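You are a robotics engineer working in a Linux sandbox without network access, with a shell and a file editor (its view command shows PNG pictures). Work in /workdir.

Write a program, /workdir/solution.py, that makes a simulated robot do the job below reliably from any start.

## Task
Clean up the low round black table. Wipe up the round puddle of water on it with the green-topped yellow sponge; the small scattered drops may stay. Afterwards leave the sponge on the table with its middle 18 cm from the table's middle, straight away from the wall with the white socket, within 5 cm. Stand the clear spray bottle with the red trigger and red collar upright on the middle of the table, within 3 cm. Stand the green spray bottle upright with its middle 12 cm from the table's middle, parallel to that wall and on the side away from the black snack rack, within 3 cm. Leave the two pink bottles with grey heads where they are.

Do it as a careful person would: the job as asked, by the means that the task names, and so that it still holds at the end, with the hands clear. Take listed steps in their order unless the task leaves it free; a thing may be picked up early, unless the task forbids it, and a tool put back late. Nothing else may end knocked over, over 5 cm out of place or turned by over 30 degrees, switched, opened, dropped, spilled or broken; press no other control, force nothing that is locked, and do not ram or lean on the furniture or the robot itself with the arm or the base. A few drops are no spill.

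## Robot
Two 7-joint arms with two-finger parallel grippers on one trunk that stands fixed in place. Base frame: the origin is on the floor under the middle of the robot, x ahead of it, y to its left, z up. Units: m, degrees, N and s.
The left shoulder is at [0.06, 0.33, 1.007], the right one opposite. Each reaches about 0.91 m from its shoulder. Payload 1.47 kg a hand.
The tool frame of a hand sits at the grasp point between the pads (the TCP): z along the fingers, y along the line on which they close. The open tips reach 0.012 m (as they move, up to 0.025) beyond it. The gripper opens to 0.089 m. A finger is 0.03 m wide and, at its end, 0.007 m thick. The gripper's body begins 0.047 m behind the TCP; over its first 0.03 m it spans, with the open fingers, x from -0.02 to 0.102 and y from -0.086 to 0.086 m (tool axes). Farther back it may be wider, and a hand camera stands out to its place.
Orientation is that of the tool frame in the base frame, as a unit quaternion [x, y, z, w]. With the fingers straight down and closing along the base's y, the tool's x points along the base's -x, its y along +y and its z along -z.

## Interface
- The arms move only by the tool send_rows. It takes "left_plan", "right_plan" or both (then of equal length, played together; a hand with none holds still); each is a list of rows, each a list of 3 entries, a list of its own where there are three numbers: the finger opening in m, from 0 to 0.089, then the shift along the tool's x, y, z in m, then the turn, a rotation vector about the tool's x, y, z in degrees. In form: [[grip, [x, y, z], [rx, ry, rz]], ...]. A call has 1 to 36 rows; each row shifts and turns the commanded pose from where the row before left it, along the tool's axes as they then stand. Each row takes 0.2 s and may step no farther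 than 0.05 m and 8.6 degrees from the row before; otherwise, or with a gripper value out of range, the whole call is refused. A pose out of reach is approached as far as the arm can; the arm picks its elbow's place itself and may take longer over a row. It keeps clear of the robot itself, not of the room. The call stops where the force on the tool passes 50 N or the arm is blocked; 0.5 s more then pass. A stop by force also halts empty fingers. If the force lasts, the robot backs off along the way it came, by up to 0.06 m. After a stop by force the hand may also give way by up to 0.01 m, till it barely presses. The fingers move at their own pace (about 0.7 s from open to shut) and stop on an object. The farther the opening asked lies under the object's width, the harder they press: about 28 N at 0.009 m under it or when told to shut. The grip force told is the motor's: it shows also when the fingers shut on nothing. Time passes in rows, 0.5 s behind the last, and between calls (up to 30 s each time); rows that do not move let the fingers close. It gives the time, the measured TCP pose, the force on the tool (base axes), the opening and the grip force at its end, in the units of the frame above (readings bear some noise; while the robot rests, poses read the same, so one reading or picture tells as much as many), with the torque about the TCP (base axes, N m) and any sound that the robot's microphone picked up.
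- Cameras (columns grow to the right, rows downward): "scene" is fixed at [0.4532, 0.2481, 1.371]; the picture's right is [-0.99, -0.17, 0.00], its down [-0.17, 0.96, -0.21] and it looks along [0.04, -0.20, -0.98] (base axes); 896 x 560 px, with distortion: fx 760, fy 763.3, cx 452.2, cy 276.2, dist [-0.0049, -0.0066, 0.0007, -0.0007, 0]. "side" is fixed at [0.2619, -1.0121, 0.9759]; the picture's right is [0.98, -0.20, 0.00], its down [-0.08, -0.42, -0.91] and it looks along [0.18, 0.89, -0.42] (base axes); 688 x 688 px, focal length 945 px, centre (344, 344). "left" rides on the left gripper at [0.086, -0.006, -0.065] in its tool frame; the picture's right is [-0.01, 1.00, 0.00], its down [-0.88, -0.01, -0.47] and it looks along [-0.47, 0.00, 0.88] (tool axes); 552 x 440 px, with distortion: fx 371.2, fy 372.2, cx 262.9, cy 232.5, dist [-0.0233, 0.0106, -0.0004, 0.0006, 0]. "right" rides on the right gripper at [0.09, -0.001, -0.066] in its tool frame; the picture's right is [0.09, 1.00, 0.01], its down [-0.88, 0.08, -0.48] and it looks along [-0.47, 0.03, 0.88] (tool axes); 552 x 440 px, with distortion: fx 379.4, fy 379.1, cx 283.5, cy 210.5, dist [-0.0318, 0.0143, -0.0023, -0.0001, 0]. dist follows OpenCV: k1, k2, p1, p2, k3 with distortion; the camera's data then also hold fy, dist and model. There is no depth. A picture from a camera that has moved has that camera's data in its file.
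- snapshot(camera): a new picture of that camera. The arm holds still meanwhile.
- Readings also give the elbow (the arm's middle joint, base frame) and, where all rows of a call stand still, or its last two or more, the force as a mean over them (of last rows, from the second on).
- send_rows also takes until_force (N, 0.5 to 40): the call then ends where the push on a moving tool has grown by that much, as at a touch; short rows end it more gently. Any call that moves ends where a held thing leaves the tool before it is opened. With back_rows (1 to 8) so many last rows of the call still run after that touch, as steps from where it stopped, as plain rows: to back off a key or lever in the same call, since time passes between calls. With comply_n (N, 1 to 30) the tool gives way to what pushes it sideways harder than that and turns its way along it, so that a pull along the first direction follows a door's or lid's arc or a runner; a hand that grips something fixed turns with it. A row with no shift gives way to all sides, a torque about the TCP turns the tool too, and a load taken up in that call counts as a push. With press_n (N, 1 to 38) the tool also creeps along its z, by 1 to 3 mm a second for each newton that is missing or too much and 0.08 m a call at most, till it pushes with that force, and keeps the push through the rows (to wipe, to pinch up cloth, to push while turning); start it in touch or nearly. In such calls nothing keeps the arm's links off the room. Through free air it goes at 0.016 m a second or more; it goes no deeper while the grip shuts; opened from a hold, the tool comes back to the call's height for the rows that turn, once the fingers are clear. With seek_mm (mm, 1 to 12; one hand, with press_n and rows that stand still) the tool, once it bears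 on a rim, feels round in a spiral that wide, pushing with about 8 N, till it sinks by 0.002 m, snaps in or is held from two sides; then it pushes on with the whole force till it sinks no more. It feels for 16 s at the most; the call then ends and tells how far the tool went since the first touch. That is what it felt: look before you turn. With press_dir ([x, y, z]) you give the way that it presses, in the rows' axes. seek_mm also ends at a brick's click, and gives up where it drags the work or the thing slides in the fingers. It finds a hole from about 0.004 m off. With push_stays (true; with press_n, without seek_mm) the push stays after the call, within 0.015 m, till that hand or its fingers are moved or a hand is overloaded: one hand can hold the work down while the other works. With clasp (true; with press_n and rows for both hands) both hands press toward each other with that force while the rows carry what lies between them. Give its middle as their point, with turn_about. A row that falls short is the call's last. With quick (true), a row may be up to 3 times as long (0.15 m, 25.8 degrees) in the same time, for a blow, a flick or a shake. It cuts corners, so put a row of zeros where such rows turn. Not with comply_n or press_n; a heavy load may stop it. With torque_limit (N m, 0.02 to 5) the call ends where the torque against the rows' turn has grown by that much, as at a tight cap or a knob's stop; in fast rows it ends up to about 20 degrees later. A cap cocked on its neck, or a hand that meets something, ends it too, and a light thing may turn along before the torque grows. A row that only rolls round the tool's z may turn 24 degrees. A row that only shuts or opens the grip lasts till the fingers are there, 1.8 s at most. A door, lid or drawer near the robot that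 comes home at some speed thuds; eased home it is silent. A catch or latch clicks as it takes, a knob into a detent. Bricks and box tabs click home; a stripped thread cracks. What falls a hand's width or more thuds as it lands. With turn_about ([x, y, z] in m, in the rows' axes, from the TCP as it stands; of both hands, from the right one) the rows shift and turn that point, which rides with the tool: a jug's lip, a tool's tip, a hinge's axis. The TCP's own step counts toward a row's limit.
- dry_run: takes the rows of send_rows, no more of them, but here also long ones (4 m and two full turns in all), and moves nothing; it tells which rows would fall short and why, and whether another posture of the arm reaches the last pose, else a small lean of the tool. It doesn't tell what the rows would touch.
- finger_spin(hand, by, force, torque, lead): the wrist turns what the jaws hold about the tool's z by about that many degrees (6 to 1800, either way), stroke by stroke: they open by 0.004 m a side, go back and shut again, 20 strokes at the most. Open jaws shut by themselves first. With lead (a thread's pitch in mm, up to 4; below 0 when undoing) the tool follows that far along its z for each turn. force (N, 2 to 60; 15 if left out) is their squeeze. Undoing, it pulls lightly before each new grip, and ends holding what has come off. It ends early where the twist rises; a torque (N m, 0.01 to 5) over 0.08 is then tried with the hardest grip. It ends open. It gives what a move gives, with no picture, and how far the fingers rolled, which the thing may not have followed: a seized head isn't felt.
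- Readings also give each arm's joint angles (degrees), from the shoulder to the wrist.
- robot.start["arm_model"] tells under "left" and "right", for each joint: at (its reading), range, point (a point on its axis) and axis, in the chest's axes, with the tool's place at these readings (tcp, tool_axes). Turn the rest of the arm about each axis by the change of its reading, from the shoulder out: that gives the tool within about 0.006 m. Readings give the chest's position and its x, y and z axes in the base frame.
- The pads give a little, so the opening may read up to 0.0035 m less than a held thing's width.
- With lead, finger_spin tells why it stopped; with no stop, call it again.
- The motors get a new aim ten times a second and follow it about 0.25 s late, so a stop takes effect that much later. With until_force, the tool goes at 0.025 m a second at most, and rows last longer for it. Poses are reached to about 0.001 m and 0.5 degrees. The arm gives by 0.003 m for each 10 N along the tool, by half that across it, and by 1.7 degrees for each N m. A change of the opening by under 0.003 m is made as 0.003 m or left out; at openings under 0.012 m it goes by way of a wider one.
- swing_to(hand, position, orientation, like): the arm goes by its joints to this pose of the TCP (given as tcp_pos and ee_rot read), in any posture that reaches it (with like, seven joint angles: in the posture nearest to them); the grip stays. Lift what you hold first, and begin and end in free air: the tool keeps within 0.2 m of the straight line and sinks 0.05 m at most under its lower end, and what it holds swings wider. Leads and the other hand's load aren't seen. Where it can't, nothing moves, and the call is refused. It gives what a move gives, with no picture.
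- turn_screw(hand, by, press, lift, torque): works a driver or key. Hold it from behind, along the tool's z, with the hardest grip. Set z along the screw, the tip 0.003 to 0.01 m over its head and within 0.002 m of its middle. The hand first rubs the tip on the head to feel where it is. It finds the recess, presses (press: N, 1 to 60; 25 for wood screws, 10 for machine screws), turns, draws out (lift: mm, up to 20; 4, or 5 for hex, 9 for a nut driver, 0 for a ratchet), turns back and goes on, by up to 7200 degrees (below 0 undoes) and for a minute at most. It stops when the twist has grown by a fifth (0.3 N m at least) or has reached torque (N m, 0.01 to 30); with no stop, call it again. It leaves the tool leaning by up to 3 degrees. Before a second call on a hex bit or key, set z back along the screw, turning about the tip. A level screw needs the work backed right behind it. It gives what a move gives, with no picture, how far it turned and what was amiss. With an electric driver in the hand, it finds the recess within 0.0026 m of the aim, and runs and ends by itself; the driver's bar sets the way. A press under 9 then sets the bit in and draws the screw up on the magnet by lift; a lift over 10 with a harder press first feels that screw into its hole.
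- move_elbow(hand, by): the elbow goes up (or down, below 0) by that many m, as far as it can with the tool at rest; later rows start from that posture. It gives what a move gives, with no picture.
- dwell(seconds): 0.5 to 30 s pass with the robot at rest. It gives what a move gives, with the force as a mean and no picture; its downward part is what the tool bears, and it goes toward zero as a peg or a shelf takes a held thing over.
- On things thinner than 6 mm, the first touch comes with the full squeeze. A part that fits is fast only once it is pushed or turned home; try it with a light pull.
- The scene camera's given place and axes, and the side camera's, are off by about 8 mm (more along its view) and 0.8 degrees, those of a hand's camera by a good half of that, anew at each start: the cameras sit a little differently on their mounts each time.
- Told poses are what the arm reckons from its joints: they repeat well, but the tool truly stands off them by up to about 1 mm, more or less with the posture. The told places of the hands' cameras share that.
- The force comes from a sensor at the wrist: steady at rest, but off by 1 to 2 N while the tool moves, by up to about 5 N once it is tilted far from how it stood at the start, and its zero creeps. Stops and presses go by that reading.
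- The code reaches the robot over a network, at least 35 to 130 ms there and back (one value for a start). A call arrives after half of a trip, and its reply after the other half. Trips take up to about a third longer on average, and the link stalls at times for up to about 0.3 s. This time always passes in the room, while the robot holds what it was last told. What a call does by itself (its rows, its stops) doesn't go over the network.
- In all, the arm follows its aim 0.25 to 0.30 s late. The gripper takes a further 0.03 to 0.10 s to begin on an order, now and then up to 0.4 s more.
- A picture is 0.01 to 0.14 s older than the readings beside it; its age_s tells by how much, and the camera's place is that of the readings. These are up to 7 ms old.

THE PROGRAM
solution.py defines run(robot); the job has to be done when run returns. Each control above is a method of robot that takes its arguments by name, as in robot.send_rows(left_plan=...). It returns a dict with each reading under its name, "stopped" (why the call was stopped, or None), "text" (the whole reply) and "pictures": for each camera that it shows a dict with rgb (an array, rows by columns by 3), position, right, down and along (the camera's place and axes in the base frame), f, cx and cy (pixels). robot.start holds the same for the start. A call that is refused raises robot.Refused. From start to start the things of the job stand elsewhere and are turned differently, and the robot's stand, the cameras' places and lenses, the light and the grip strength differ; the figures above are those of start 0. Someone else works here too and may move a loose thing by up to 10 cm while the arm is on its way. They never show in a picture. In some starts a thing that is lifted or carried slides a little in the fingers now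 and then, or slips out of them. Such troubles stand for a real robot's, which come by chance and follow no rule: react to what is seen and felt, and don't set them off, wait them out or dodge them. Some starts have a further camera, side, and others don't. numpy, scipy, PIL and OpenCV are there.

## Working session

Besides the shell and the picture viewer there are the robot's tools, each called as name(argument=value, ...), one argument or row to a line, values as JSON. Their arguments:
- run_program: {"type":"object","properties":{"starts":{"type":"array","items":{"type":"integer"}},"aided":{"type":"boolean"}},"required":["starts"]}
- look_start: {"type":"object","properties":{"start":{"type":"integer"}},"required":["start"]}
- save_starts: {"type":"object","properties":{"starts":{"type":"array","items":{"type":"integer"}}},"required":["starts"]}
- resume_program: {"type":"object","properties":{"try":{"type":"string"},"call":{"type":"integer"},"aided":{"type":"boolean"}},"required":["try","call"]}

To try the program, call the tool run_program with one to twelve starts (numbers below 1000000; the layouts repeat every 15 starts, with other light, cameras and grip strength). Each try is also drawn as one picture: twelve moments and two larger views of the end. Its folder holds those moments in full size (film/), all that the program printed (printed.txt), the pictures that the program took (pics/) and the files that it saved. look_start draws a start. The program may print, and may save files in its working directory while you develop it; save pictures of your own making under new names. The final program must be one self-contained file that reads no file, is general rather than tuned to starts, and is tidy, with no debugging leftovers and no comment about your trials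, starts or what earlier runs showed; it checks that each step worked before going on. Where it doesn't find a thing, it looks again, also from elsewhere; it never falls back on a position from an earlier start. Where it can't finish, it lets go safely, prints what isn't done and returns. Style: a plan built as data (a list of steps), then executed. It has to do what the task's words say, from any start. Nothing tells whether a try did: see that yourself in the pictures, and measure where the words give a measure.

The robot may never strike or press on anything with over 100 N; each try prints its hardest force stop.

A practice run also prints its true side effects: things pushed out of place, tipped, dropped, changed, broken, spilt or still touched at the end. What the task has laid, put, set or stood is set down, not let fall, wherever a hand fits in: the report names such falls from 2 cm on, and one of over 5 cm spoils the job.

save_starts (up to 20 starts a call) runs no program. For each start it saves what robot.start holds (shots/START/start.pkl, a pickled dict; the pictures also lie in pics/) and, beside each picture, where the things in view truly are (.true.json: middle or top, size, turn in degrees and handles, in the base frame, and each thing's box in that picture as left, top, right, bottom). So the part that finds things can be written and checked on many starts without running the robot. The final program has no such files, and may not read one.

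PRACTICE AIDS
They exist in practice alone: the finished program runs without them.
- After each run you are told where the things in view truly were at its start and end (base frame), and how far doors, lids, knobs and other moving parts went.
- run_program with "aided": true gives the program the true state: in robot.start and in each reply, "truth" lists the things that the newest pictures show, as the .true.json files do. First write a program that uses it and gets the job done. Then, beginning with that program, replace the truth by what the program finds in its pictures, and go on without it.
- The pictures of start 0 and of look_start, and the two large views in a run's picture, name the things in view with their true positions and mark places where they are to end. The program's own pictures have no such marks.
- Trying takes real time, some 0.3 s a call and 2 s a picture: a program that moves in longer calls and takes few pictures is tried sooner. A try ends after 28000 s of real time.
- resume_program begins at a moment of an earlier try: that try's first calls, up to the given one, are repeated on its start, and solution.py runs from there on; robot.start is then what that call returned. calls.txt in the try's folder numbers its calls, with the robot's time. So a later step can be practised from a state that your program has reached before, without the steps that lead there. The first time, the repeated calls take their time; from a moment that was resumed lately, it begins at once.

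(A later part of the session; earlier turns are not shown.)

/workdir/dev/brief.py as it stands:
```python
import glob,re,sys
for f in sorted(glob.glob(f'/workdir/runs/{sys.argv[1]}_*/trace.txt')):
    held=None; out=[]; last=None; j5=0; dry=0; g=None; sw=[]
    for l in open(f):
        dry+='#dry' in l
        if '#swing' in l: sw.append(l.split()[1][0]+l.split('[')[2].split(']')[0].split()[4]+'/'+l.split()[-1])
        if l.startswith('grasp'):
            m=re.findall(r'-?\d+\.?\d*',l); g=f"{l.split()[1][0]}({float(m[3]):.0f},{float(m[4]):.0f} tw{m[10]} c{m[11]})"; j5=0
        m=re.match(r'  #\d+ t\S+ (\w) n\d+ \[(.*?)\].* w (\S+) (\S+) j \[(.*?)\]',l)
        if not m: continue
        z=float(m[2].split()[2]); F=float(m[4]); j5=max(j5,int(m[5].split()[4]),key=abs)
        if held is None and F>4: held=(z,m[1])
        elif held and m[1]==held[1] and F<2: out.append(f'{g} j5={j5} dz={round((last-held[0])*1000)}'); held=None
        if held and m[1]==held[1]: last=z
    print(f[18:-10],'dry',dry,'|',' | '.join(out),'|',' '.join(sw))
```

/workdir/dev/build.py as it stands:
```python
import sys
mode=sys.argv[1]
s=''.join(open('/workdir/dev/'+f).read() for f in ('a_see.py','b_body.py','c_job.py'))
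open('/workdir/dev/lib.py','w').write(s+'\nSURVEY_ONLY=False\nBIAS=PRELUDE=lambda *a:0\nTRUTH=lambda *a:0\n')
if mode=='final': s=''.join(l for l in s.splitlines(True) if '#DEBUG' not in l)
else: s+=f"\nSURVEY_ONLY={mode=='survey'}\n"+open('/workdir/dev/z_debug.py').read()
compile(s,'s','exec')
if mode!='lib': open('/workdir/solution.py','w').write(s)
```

```bash
cd /workdir; cmp solution.py runs/013_start311014/solution.py && cp solution.py dev/final_v1.py; ls runs/013_start311014/pics | grep png | tr '\n' ' '; echo; sed -n '88,106p' runs/013_start344049/calls.txt | tr '\n' ';'; sed -n '/    def inspect/,/^@dataclass/p' dev/c_job.py
```

```text
000_left.png 000_right.png 000_scene.png 000_side.png 003_left.png 004_right.png 011_scene.png 015_left.png 018_left.png 024_right.png 028_right.png 031_scene.png 032_scene.png 039_scene.png 040_right.png 042_scene.png 043_right.png 045_right.png 050_scene.png 059_scene.png 062_scene.png 063_scene.png 064_scene.png 067_left.png 071_scene.png 072_scene.png 075_left.png 079_scene.png 088_scene.png 091_scene.png 092_scene.png 093_scene.png 096_left.png 100_scene.png 101_scene.png 104_left.png 114_scene.png 115_right.png 118_scene.png 124_scene.png 125_right.png 127_scene.png 128_right.png 130_right.png 135_scene.png 143_scene.png 146_scene.png 147_scene.png 148_scene.png 151_left.png 154_scene.png 155_scene.png 158_left.png 168_scene.png 169_right.png 172_scene.png 177_scene.png 178_right.png 180_scene.png 181_right.png 183_right.png 187_scene.png 195_scene.png 198_scene.png 199_scene.png 209_scene.png 210_right.png 213_scene.png 217_scene.png 218_right.png 220_scene.png 221_right.png 223_right.png 227_scene.png 236_scene.png 237_right.png 240_scene.png 243_scene.png 244_left.png 246_scene.png 247_left.png 249_left.png 253_scene.png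 262_scene.png 263_left.png 266_scene.png 
88 157.7 s send_rows;89 157.7 s snapshot;90 157.8 s snapshot;91 158.8 s dry_run;92 163.1 s send_rows;93 163.2 s snapshot;94 165.6 s dry_run;95 169.8 s send_rows;96 169.9 s snapshot;97 170.0 s snapshot;98 172.6 s send_rows;99 172.6 s snapshot;100 172.8 s snapshot;101 176.1 s send_rows;102 176.2 s dry_run;103 180.4 s send_rows;104 180.5 s snapshot;105 183.1 s swing_to;106 184.8 s dry_run;    def inspect(self, place, handler):
        """Take the tool aside and see what water is left."""
        arm, table = handler.grip.arm, place.table
        middle, _ = place.puddle.circle(place.puddle.area)
        sight = np.linspace(middle, place.robot.start["pictures"]["scene"]["position"], 40)
        spots = []
        for spot in middle + 0.17 * heading(np.arange(0, 360, 20)):
            wrist = spot + (WRIST_HEIGHT + self.tool.grip_height) * UP
            limb = np.r_[np.linspace(spot, wrist, 8), np.linspace(wrist, arm.read("elbow"), 12)]
            if apart(spot, table.middle) < table.radius - 0.05:
                spots.append((spot, -25 * cKDTree(sight).query(limb)[0].min()))
        views = []
        for attempt in range(3):
            handler.carry(spots)
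            spots = [(spot, cost) for spot, cost in spots if apart(spot, arm.pose) > 0.1]
            views.append(place.view("scene"))
            if attempt:
                helper = place.other(arm)
                views += place.look_at(helper, middle, bearing(middle - helper.shoulder), lean=10)
                place.park(helper)
            wet = water_left(views, table, place.things(), place.puddle)
            if wet is not None:
                return wet
        raise Setback("the wiped spot cannot be seen")


@dataclass(frozen=True)
```

View /workdir/runs/013_start311014/film.png

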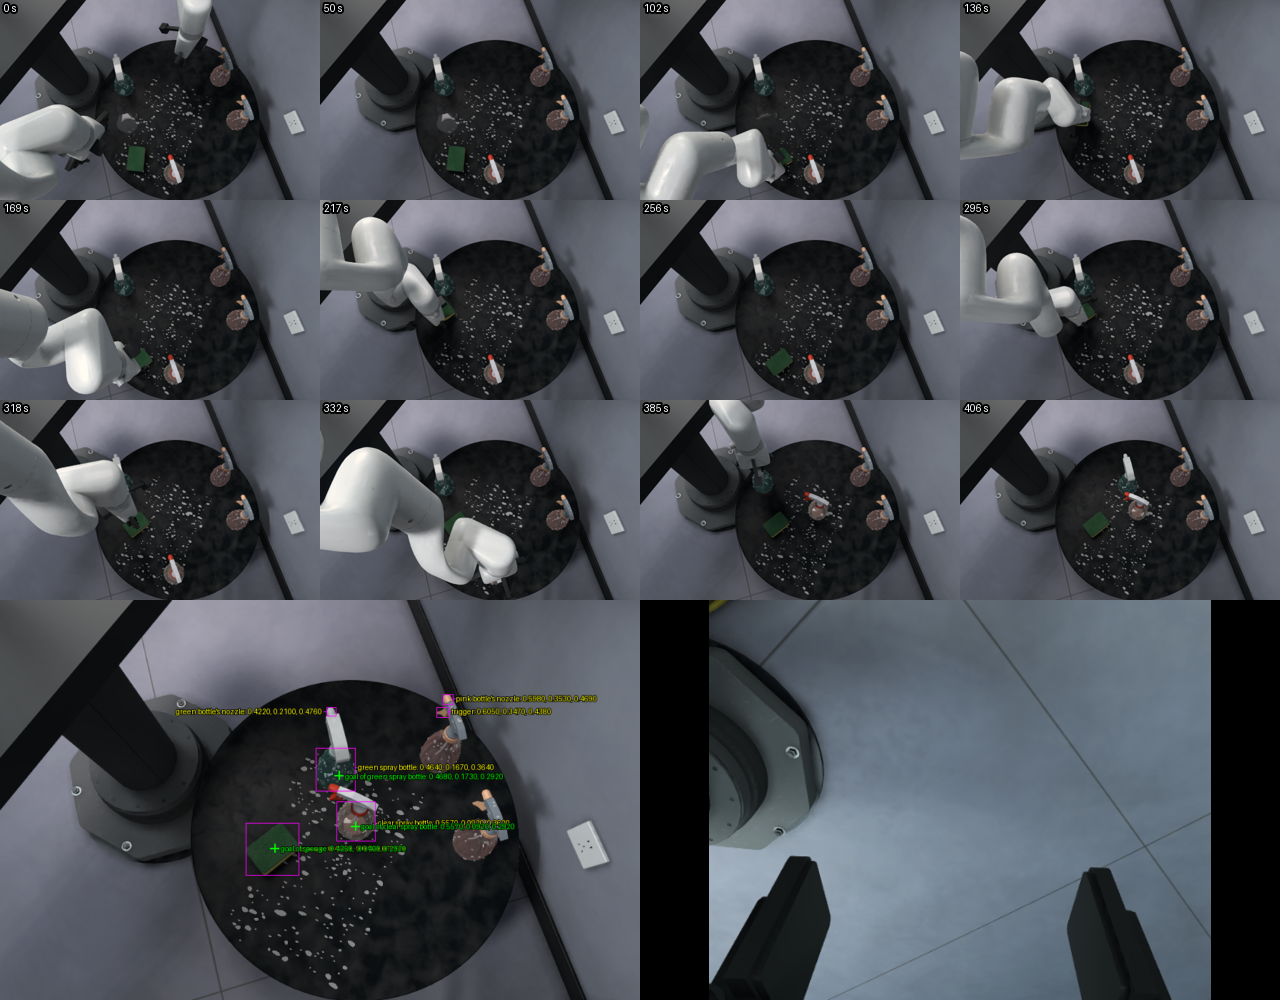

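```bash
cd /workdir/dev && python3 build.py debug && python3 - <<'E'
import cv2,numpy as np
d='/workdir/runs/013_start311014/pics/'
ims=[]
for n in ('063_scene','067_left','075_left','092_scene','096_left','101_scene'):
    im=cv2.resize(cv2.imread(d+n+'.png'),(414,290),interpolation=cv2.INTER_AREA); im=np.uint8(255*(im/255)**0.7)
    cv2.putText(im,n,(5,18),0,0.6,(0,255,255),2); ims.append(im)
cv2.imwrite('/tmp/inspect1.png',np.vstack([np.hstack(ims[:3]),np.hstack(ims[3:])]))
E
```

```text
(no output)
```

View /tmp/inspect1.png

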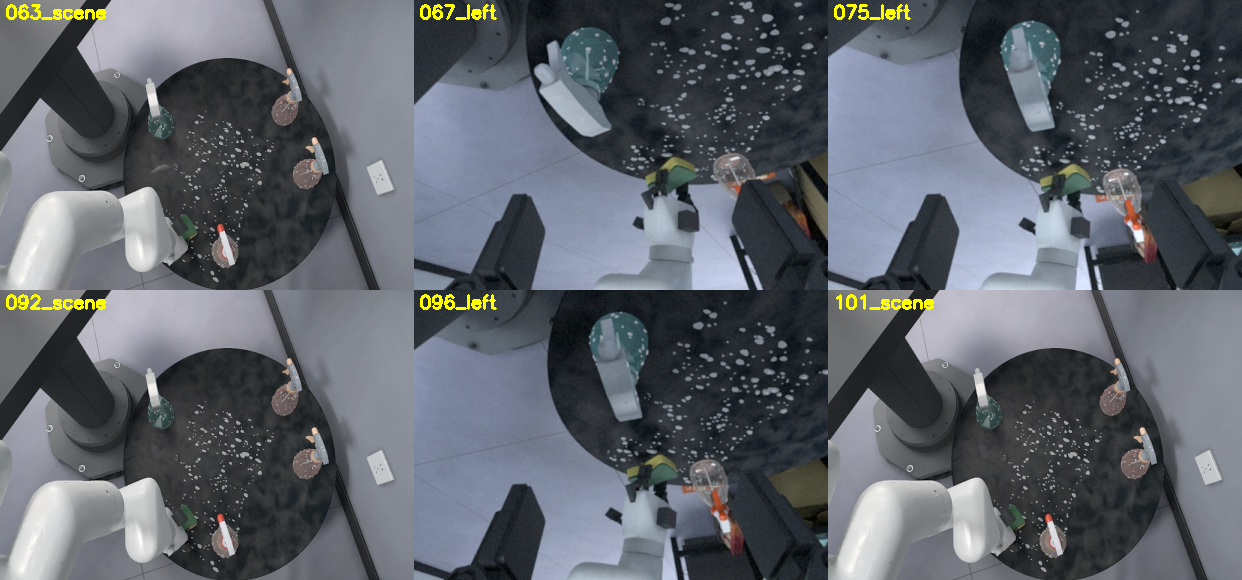

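run_program(
  starts=[311014,344049],
)

```text
start 311014: the program ran to its end; ended at 332 s after 210 calls; force stops 0; side effects: none; picture: runs/014_start311014/film.png
truly, at the start (base frame, m): sponge middle [0.513, -0.164, 0.309]; round table top [0.559, 0.091, 0.293], turned -42.0 degrees; green spray bottle middle [0.304, 0.069, 0.364], turned -45.0 degrees; clear spray bottle middle [0.669, -0.135, 0.362], turned -39.0 degrees; pink bottle's nozzle middle [0.598, 0.353, 0.469], turned to 90.0 degrees (shut 0.0, open 90.0); trigger middle [0.605, 0.347, 0.438], turned to -0.0 degrees (shut 0.0, open 20.0); pink-collared spray head middle [0.632, 0.322, 0.391], turned -42.0 degrees; pink spray bottle middle [0.638, 0.316, 0.362], turned -42.0 degrees; hooded spray head middle [0.299, 0.074, 0.396], turned -45.0 degrees; pink bottle's nozzle middle [0.745, 0.218, 0.469], turned to 90.0 degrees (shut 0.0, open 90.0); green bottle's nozzle middle [0.262, 0.112, 0.476], turned to 90.0 degrees (shut 0.0, open 90.0); trigger middle [0.269, 0.105, 0.441], turned to -0.0 degrees (shut 0.0, open 20.0); clear bottle's nozzle middle [0.627, -0.101, 0.469], turned to 90.0 degrees (shut 0.0, open 90.0); trigger middle [0.752, 0.212, 0.438], turned to -0.0 degrees (shut 0.0, open 20.0); trigger middle [0.634, -0.107, 0.438], turned to -0.0 degrees (shut 0.0, open 20.0); red-collared spray head middle [0.663, -0.13, 0.391], turned -39.0 degrees
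truly, at the end (base frame, m): sponge middle [0.439, -0.047, 0.309]; round table top [0.559, 0.091, 0.293], turned -42.0 degrees; green spray bottle middle [0.465, 0.168, 0.364], turned -45.0 degrees; clear spray bottle middle [0.557, 0.091, 0.362], turned 6.0 degrees; pink bottle's nozzle middle [0.598, 0.353, 0.469], turned to 90.0 degrees (shut 0.0, open 90.0); green bottle's nozzle middle [0.423, 0.211, 0.476], turned to 90.0 degrees (shut 0.0, open 90.0); trigger middle [0.605, 0.347, 0.438], turned to -0.0 degrees (shut 0.0, open 20.0)
truly, parts that move: pink bottle's nozzle turns from 0 (shut) to 90 (open) degrees: 90 at the start, 90 to 90 on the way, 90 at the end; trigger turns from 0 (shut) to 20 (open) degrees: -0 at the start, -0 to -0 on the way, -0 at the end; pink bottle's nozzle turns from 0 (shut) to 90 (open) degrees: 90 at the start, 90 to 90 on the way, 90 at the end; green bottle's nozzle turns from 0 (shut) to 90 (open) degrees: 90 at the start, 90 to 90 on the way, 90 at the end; trigger turns from 0 (shut) to 20 (open) degrees: -0 at the start, -0 to -0 on the way, -0 at the end; clear bottle's nozzle turns from 0 (shut) to 90 (open) degrees: 90 at the start, 90 to 90 on the way, 90 at the end; trigger turns from 0 (shut) to 20 (open) degrees: -0 at the start, -0 to -0 on the way, -0 at the end; trigger turns from 0 (shut) to 20 (open) degrees: -0 at the start, -0 to -0 on the way, -0 at the end
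WET 105 of 2536
Setback in 'wipe up the puddle with the sponge': the wiped spot cannot be seen.

start 344049: the program ran to its end; ended at 246 s after 152 calls; force stops 0; side effects: none; picture: runs/014_start344049/film.png
truly, at the start (base frame, m): sponge middle [0.424, -0.164, 0.309]; round table top [0.514, 0.083, 0.292], turned -50.0 degrees; green spray bottle middle [0.26, 0.092, 0.363], turned -56.0 degrees; clear spray bottle middle [0.583, -0.142, 0.362], turned -51.0 degrees; red-collared spray head middle [0.577, -0.135, 0.391], turned -51.0 degrees; clear bottle's nozzle middle [0.548, -0.099, 0.469], turned to 90.0 degrees (shut 0.0, open 90.0); trigger middle [0.554, -0.106, 0.438], turned to -0.0 degrees (shut 0.0, open 20.0); pink bottle's nozzle middle [0.588, 0.337, 0.469], turned to 90.0 degrees (shut 0.0, open 90.0); pink-collared spray head middle [0.618, 0.301, 0.391], turned -50.0 degrees; hooded spray head middle [0.256, 0.098, 0.396], turned -56.0 degrees; trigger middle [0.595, 0.329, 0.438], turned to -0.0 degrees (shut 0.0, open 20.0); green bottle's nozzle middle [0.227, 0.142, 0.476], turned to 90.0 degrees (shut 0.0, open 90.0); trigger middle [0.233, 0.134, 0.441], turned to -0.0 degrees (shut 0.0, open 20.0); pink bottle's nozzle middle [0.716, 0.183, 0.469], turned to 90.0 degrees (shut 0.0, open 90.0); trigger middle [0.722, 0.175, 0.438], turned to -0.0 degrees (shut 0.0, open 20.0); pink spray bottle middle [0.624, 0.294, 0.362], turned -50.0 degrees
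truly, at the end (base frame, m): sponge middle [0.371, -0.03, 0.309]; round table top [0.514, 0.083, 0.292], turned -50.0 degrees; green spray bottle middle [0.438, 0.175, 0.363], turned -56.0 degrees; clear spray bottle middle [0.512, 0.081, 0.362], turned 3.0 degrees; green bottle's nozzle middle [0.405, 0.225, 0.476], turned to 90.0 degrees (shut 0.0, open 90.0); pink bottle's nozzle middle [0.588, 0.337, 0.469], turned to 90.0 degrees (shut 0.0, open 90.0); trigger middle [0.41, 0.217, 0.441], turned to -0.0 degrees (shut 0.0, open 20.0)
truly, parts that move: clear bottle's nozzle turns from 0 (shut) to 90 (open) degrees: 90 at the start, 90 to 90 on the way, 90 at the end; trigger turns from 0 (shut) to 20 (open) degrees: -0 at the start, -0 to -0 on the way, -0 at the end; pink bottle's nozzle turns from 0 (shut) to 90 (open) degrees: 90 at the start, 90 to 90 on the way, 90 at the end; trigger turns from 0 (shut) to 20 (open) degrees: -0 at the start, -0 to -0 on the way, -0 at the end; green bottle's nozzle turns from 0 (shut) to 90 (open) degrees: 90 at the start, 90 to 90 on the way, 90 at the end; trigger turns from 0 (shut) to 20 (open) degrees: -0 at the start, -0 to -0 on the way, -0 at the end; pink bottle's nozzle turns from 0 (shut) to 90 (open) degrees: 90 at the start, 90 to 90 on the way, 90 at the end; trigger turns from 0 (shut) to 20 (open) degrees: -0 at the start, -0 to -0 on the way, -0 at the end
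Setback in 'stand the clear spray bottle on the middle': the right arm did not get there: stopped in row 7 (right hand): the held thing left the tool; the commanded pose is now the measured one.
Letting go: the clear spray bottle is not between the fingers.
```

```bash
cd /workdir/dev; python3 brief.py 014; grep -v '#dry' ../runs/014_start311014/trace.txt | sed "s/\['stopped.*/ST/" | cut -c1-125 | sed -n '15,42p'; grep -i '^wet' ../runs/014_start311014/trace.txt; tail -25 ../runs/013_start344049/calls.txt | tr '\n' ';'; echo; grep -v '#dry' ../runs/014_start344049/trace.txt | grep -v '^END\|^Done' | tail -7 | cut -c1-110
```

```text
start311014 dry 0 | r(-244,15 tw0 c-0.18) j5=63 dz=1 | r(-111,0 tw-180 c1.67) j5=-25 dz=1 | r(-219,-10 tw0 c0.51) j5=15 dz=-1 | l(136,0 tw0 c-0.12) j5=14 dz=0 | l7/0.24 r2/1.03 l0/0.24 r3/1.02 r1/1.02
start344049 dry 0 | r(-240,15 tw0 c0.12) j5=42 dz=1 | r(-232,0 tw0 c-0.15) j5=24 dz=40 | r(-224,0 tw0 c-0.16) j5=21 dz=0 | l(126,0 tw0 c-0.12) j5=-27 dz=0 | l-10/0.27 r2/0.91
grasp right [   0.511   -0.164    0.323 -244.      15.   ] -> [   0.382   -0.028    0.323 -244.      15.   ] twist 0 cost -0.
  #31 t65.9 r n13 [ 0.511 -0.162  0.59 ] F [0.0, -0.2, -0.2] w 0.0848 0.0 j [  9  51   8 114  25  19  54] 
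  #34 t70.9 r n12 [ 0.511 -0.164  0.383] F [-0.1, 0.2, -0.3] w 0.0848 0.1 j [ 9 90  9 82 24 14 50] 
  #37 t75.3 r n15 [ 0.511 -0.163  0.324] F [0.3, 0.4, -0.4] w 0.0848 0.0 j [ 11 103   8  65  23  17  51] 
last look [-0.001  -0.0014  0.    ] 0.0
  #39 t77.8 r n9 [ 0.511 -0.163  0.324] F [0.4, 0.2, 0.2] w 0.064 0.3 j [ 11 103   8  65  23  17  51] 
  #40 t80.0 r n3 [ 0.512 -0.163  0.325] F [0.1, 0.2, 2.5] w 0.052 5.7 j [ 11 103   8  65  23  17  52] 
  #41 t81.9 r n7 [ 0.511 -0.164  0.363] F [0.0, 0.0, -0.2] w 0.0516 5.4 j [10 94  8 77 24 15 50] 
  #45 t86.4 r n16 [ 0.381 -0.027  0.363] F [0.1, 0.2, -0.7] w 0.0516 5.1 j [26 92 16 90 31 -2 58] 
  #47 t91.2 r n28 [ 0.382 -0.027  0.327] F [0.4, 0.3, 0.8] w 0.052 5.8 j [ 27 100  16  80  30  -1  58] ST
  #48 t92.4 r n10 [ 0.382 -0.026  0.326] F [-0.1, 0.2, 1.7] w 0.052 5.6 j [ 27 100  15  80  30   0  59] ST
  #49 t98.6 r n28 [ 0.401 -0.061  0.322] F [2.2, -0.2, 4.8] w 0.052 6.4 j [ 22 100  15  80  30   1  54] 
  #50 t100.6 r n7 [ 0.397 -0.06   0.36 ] F [0.0, 0.3, -0.9] w 0.0516 5.1 j [21 92 15 90 31 -1 54] 
  #54 t104.8 r n15 [ 0.529 -0.168  0.362] F [0.1, 0.1, -0.7] w 0.0516 5.0 j [ 9 95 13 78 45  1 71] 
  #60 t109.2 l n15 [0.323 0.142 0.651] F [0.0, 0.3, -0.1] w 0.0888 0.1 j [ -6  42  46 152  63 -26  78] 
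  #63 t112.9 l n15 [0.286 0.599 0.63 ] F [-0.1, -0.2, -0.2] w 0.0888 0.0 j [-44  34   0 146  28   0  38] 
  #67 t117.4 l n16 [0.272 0.115 0.648] F [0.0, 0.1, -0.2] w 0.0888 0.1 j [ -8  61  58 153  63 -50  94] 
  #70 t121.3 l n16 [0.285 0.599 0.628] F [0.0, 0.1, -0.1] w 0.0888 0.1 j [-44  35   1 146  33  -1  48] 
WET 105 of 2536
  #73 t126.1 r n18 [ 0.375 -0.016  0.363] F [0.3, 0.1, -0.8] w 0.0516 5.3 j [ 17 102  34  87  47 -27  72] 
  #75 t131.0 r n29 [ 0.376 -0.015  0.326] F [0.3, 0.1, 0.8] w 0.052 5.4 j [ 22 107  30  77  48 -21  72] ST
  #76 t132.2 r n10 [ 0.375 -0.015  0.325] F [0.8, 0.3, 1.5] w 0.052 5.9 j [ 22 108  31  77  47 -23  72] ST
  #77 t137.0 r n21 [ 0.367 -0.046  0.322] F [0.8, -2.9, 5.1] w 0.0524 6.4 j [ 13 110  34  82  41 -27  70] 
  #78 t139.0 r n7 [ 0.365 -0.044  0.36 ] F [-0.1, 0.3, -1.1] w 0.0516 5.5 j [ 10 104  36  92  42 -31  69] 
  #82 t143.6 r n17 [ 0.529 -0.168  0.363] F [-0.1, -0.1, -0.9] w 0.0516 5.1 j [ 9 95 13 78 47  0 70] 
  #88 t148.2 l n16 [0.274 0.117 0.651] F [0.0, 0.1, 0.0] w 0.0888 0.1 j [ -9  59  58 154  62 -48  95] 
  #91 t152.1 l n16 [0.285 0.599 0.63 ] F [-0.4, 0.0, -0.2] w 0.0888 0.2 j [-44  34   0 146  33   0  48] 
  #95 t156.6 l n16 [0.276 0.116 0.65 ] F [-0.1, 0.1, -0.3] w 0.0888 0.1 j [ -9  60  58 154  62 -49  94] 
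WET 105 of 2536
wet 0 of 2536
107 189.2 s send_rows;108 189.2 s snapshot;109 189.4 s snapshot;110 192.0 s send_rows;111 192.0 s snapshot;112 192.1 s snapshot;113 196.7 s send_rows;114 196.8 s snapshot;115 200.6 s send_rows;116 202.0 s send_rows;117 204.0 s send_rows;118 204.0 s snapshot;119 204.4 s dry_run;120 208.2 s send_rows;121 213.2 s send_rows;122 214.3 s send_rows;123 215.7 s send_rows;124 217.3 s send_rows;125 219.1 s send_rows;126 220.5 s send_rows;127 220.5 s snapshot;128 220.6 s snapshot;129 221.1 s dry_run;130 224.7 s send_rows;131 224.8 s snapshot;
  #142 t233.7 l n28 [0.436 0.177 0.48 ] F [0.2, -0.5, 0.2] w 0.0248 28.2 j [ 20  67  -3 118 -26  -6 -11] ['sto
  #143 t234.7 l n9 [0.436 0.177 0.48 ] F [0.5, -0.6, 0.5] w 0.0248 28.1 j [ 20  67  -3 118 -26  -6 -11] ['stop
  #144 t236.1 l n3 [0.436 0.177 0.48 ] F [0.5, -0.4, 0.4] w 0.0328 0.2 j [ 20  67  -3 118 -26  -6 -11] 
  #145 t237.7 l n3 [0.436 0.177 0.48 ] F [0.4, -0.2, 0.3] w 0.08 0.0 j [ 20  67  -3 118 -26  -6 -11] 
  #146 t239.7 l n7 [0.435 0.177 0.53 ] F [-0.1, 0.2, 0.0] w 0.08 0.1 j [ 19  57  -2 125 -27  -3 -11] 
  #147 t241.1 l n4 [0.436 0.177 0.593] F [-0.1, -0.2, 0.2] w 0.08 0.0 j [ 15  45   2 133 -28   3 -12] 
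  #151 t245.5 l n15 [0.284 0.597 0.633] F [0.1, 0.1, 0.2] w 0.08 0.1 j [-65  34   5 144 -54   4 -63] 
```

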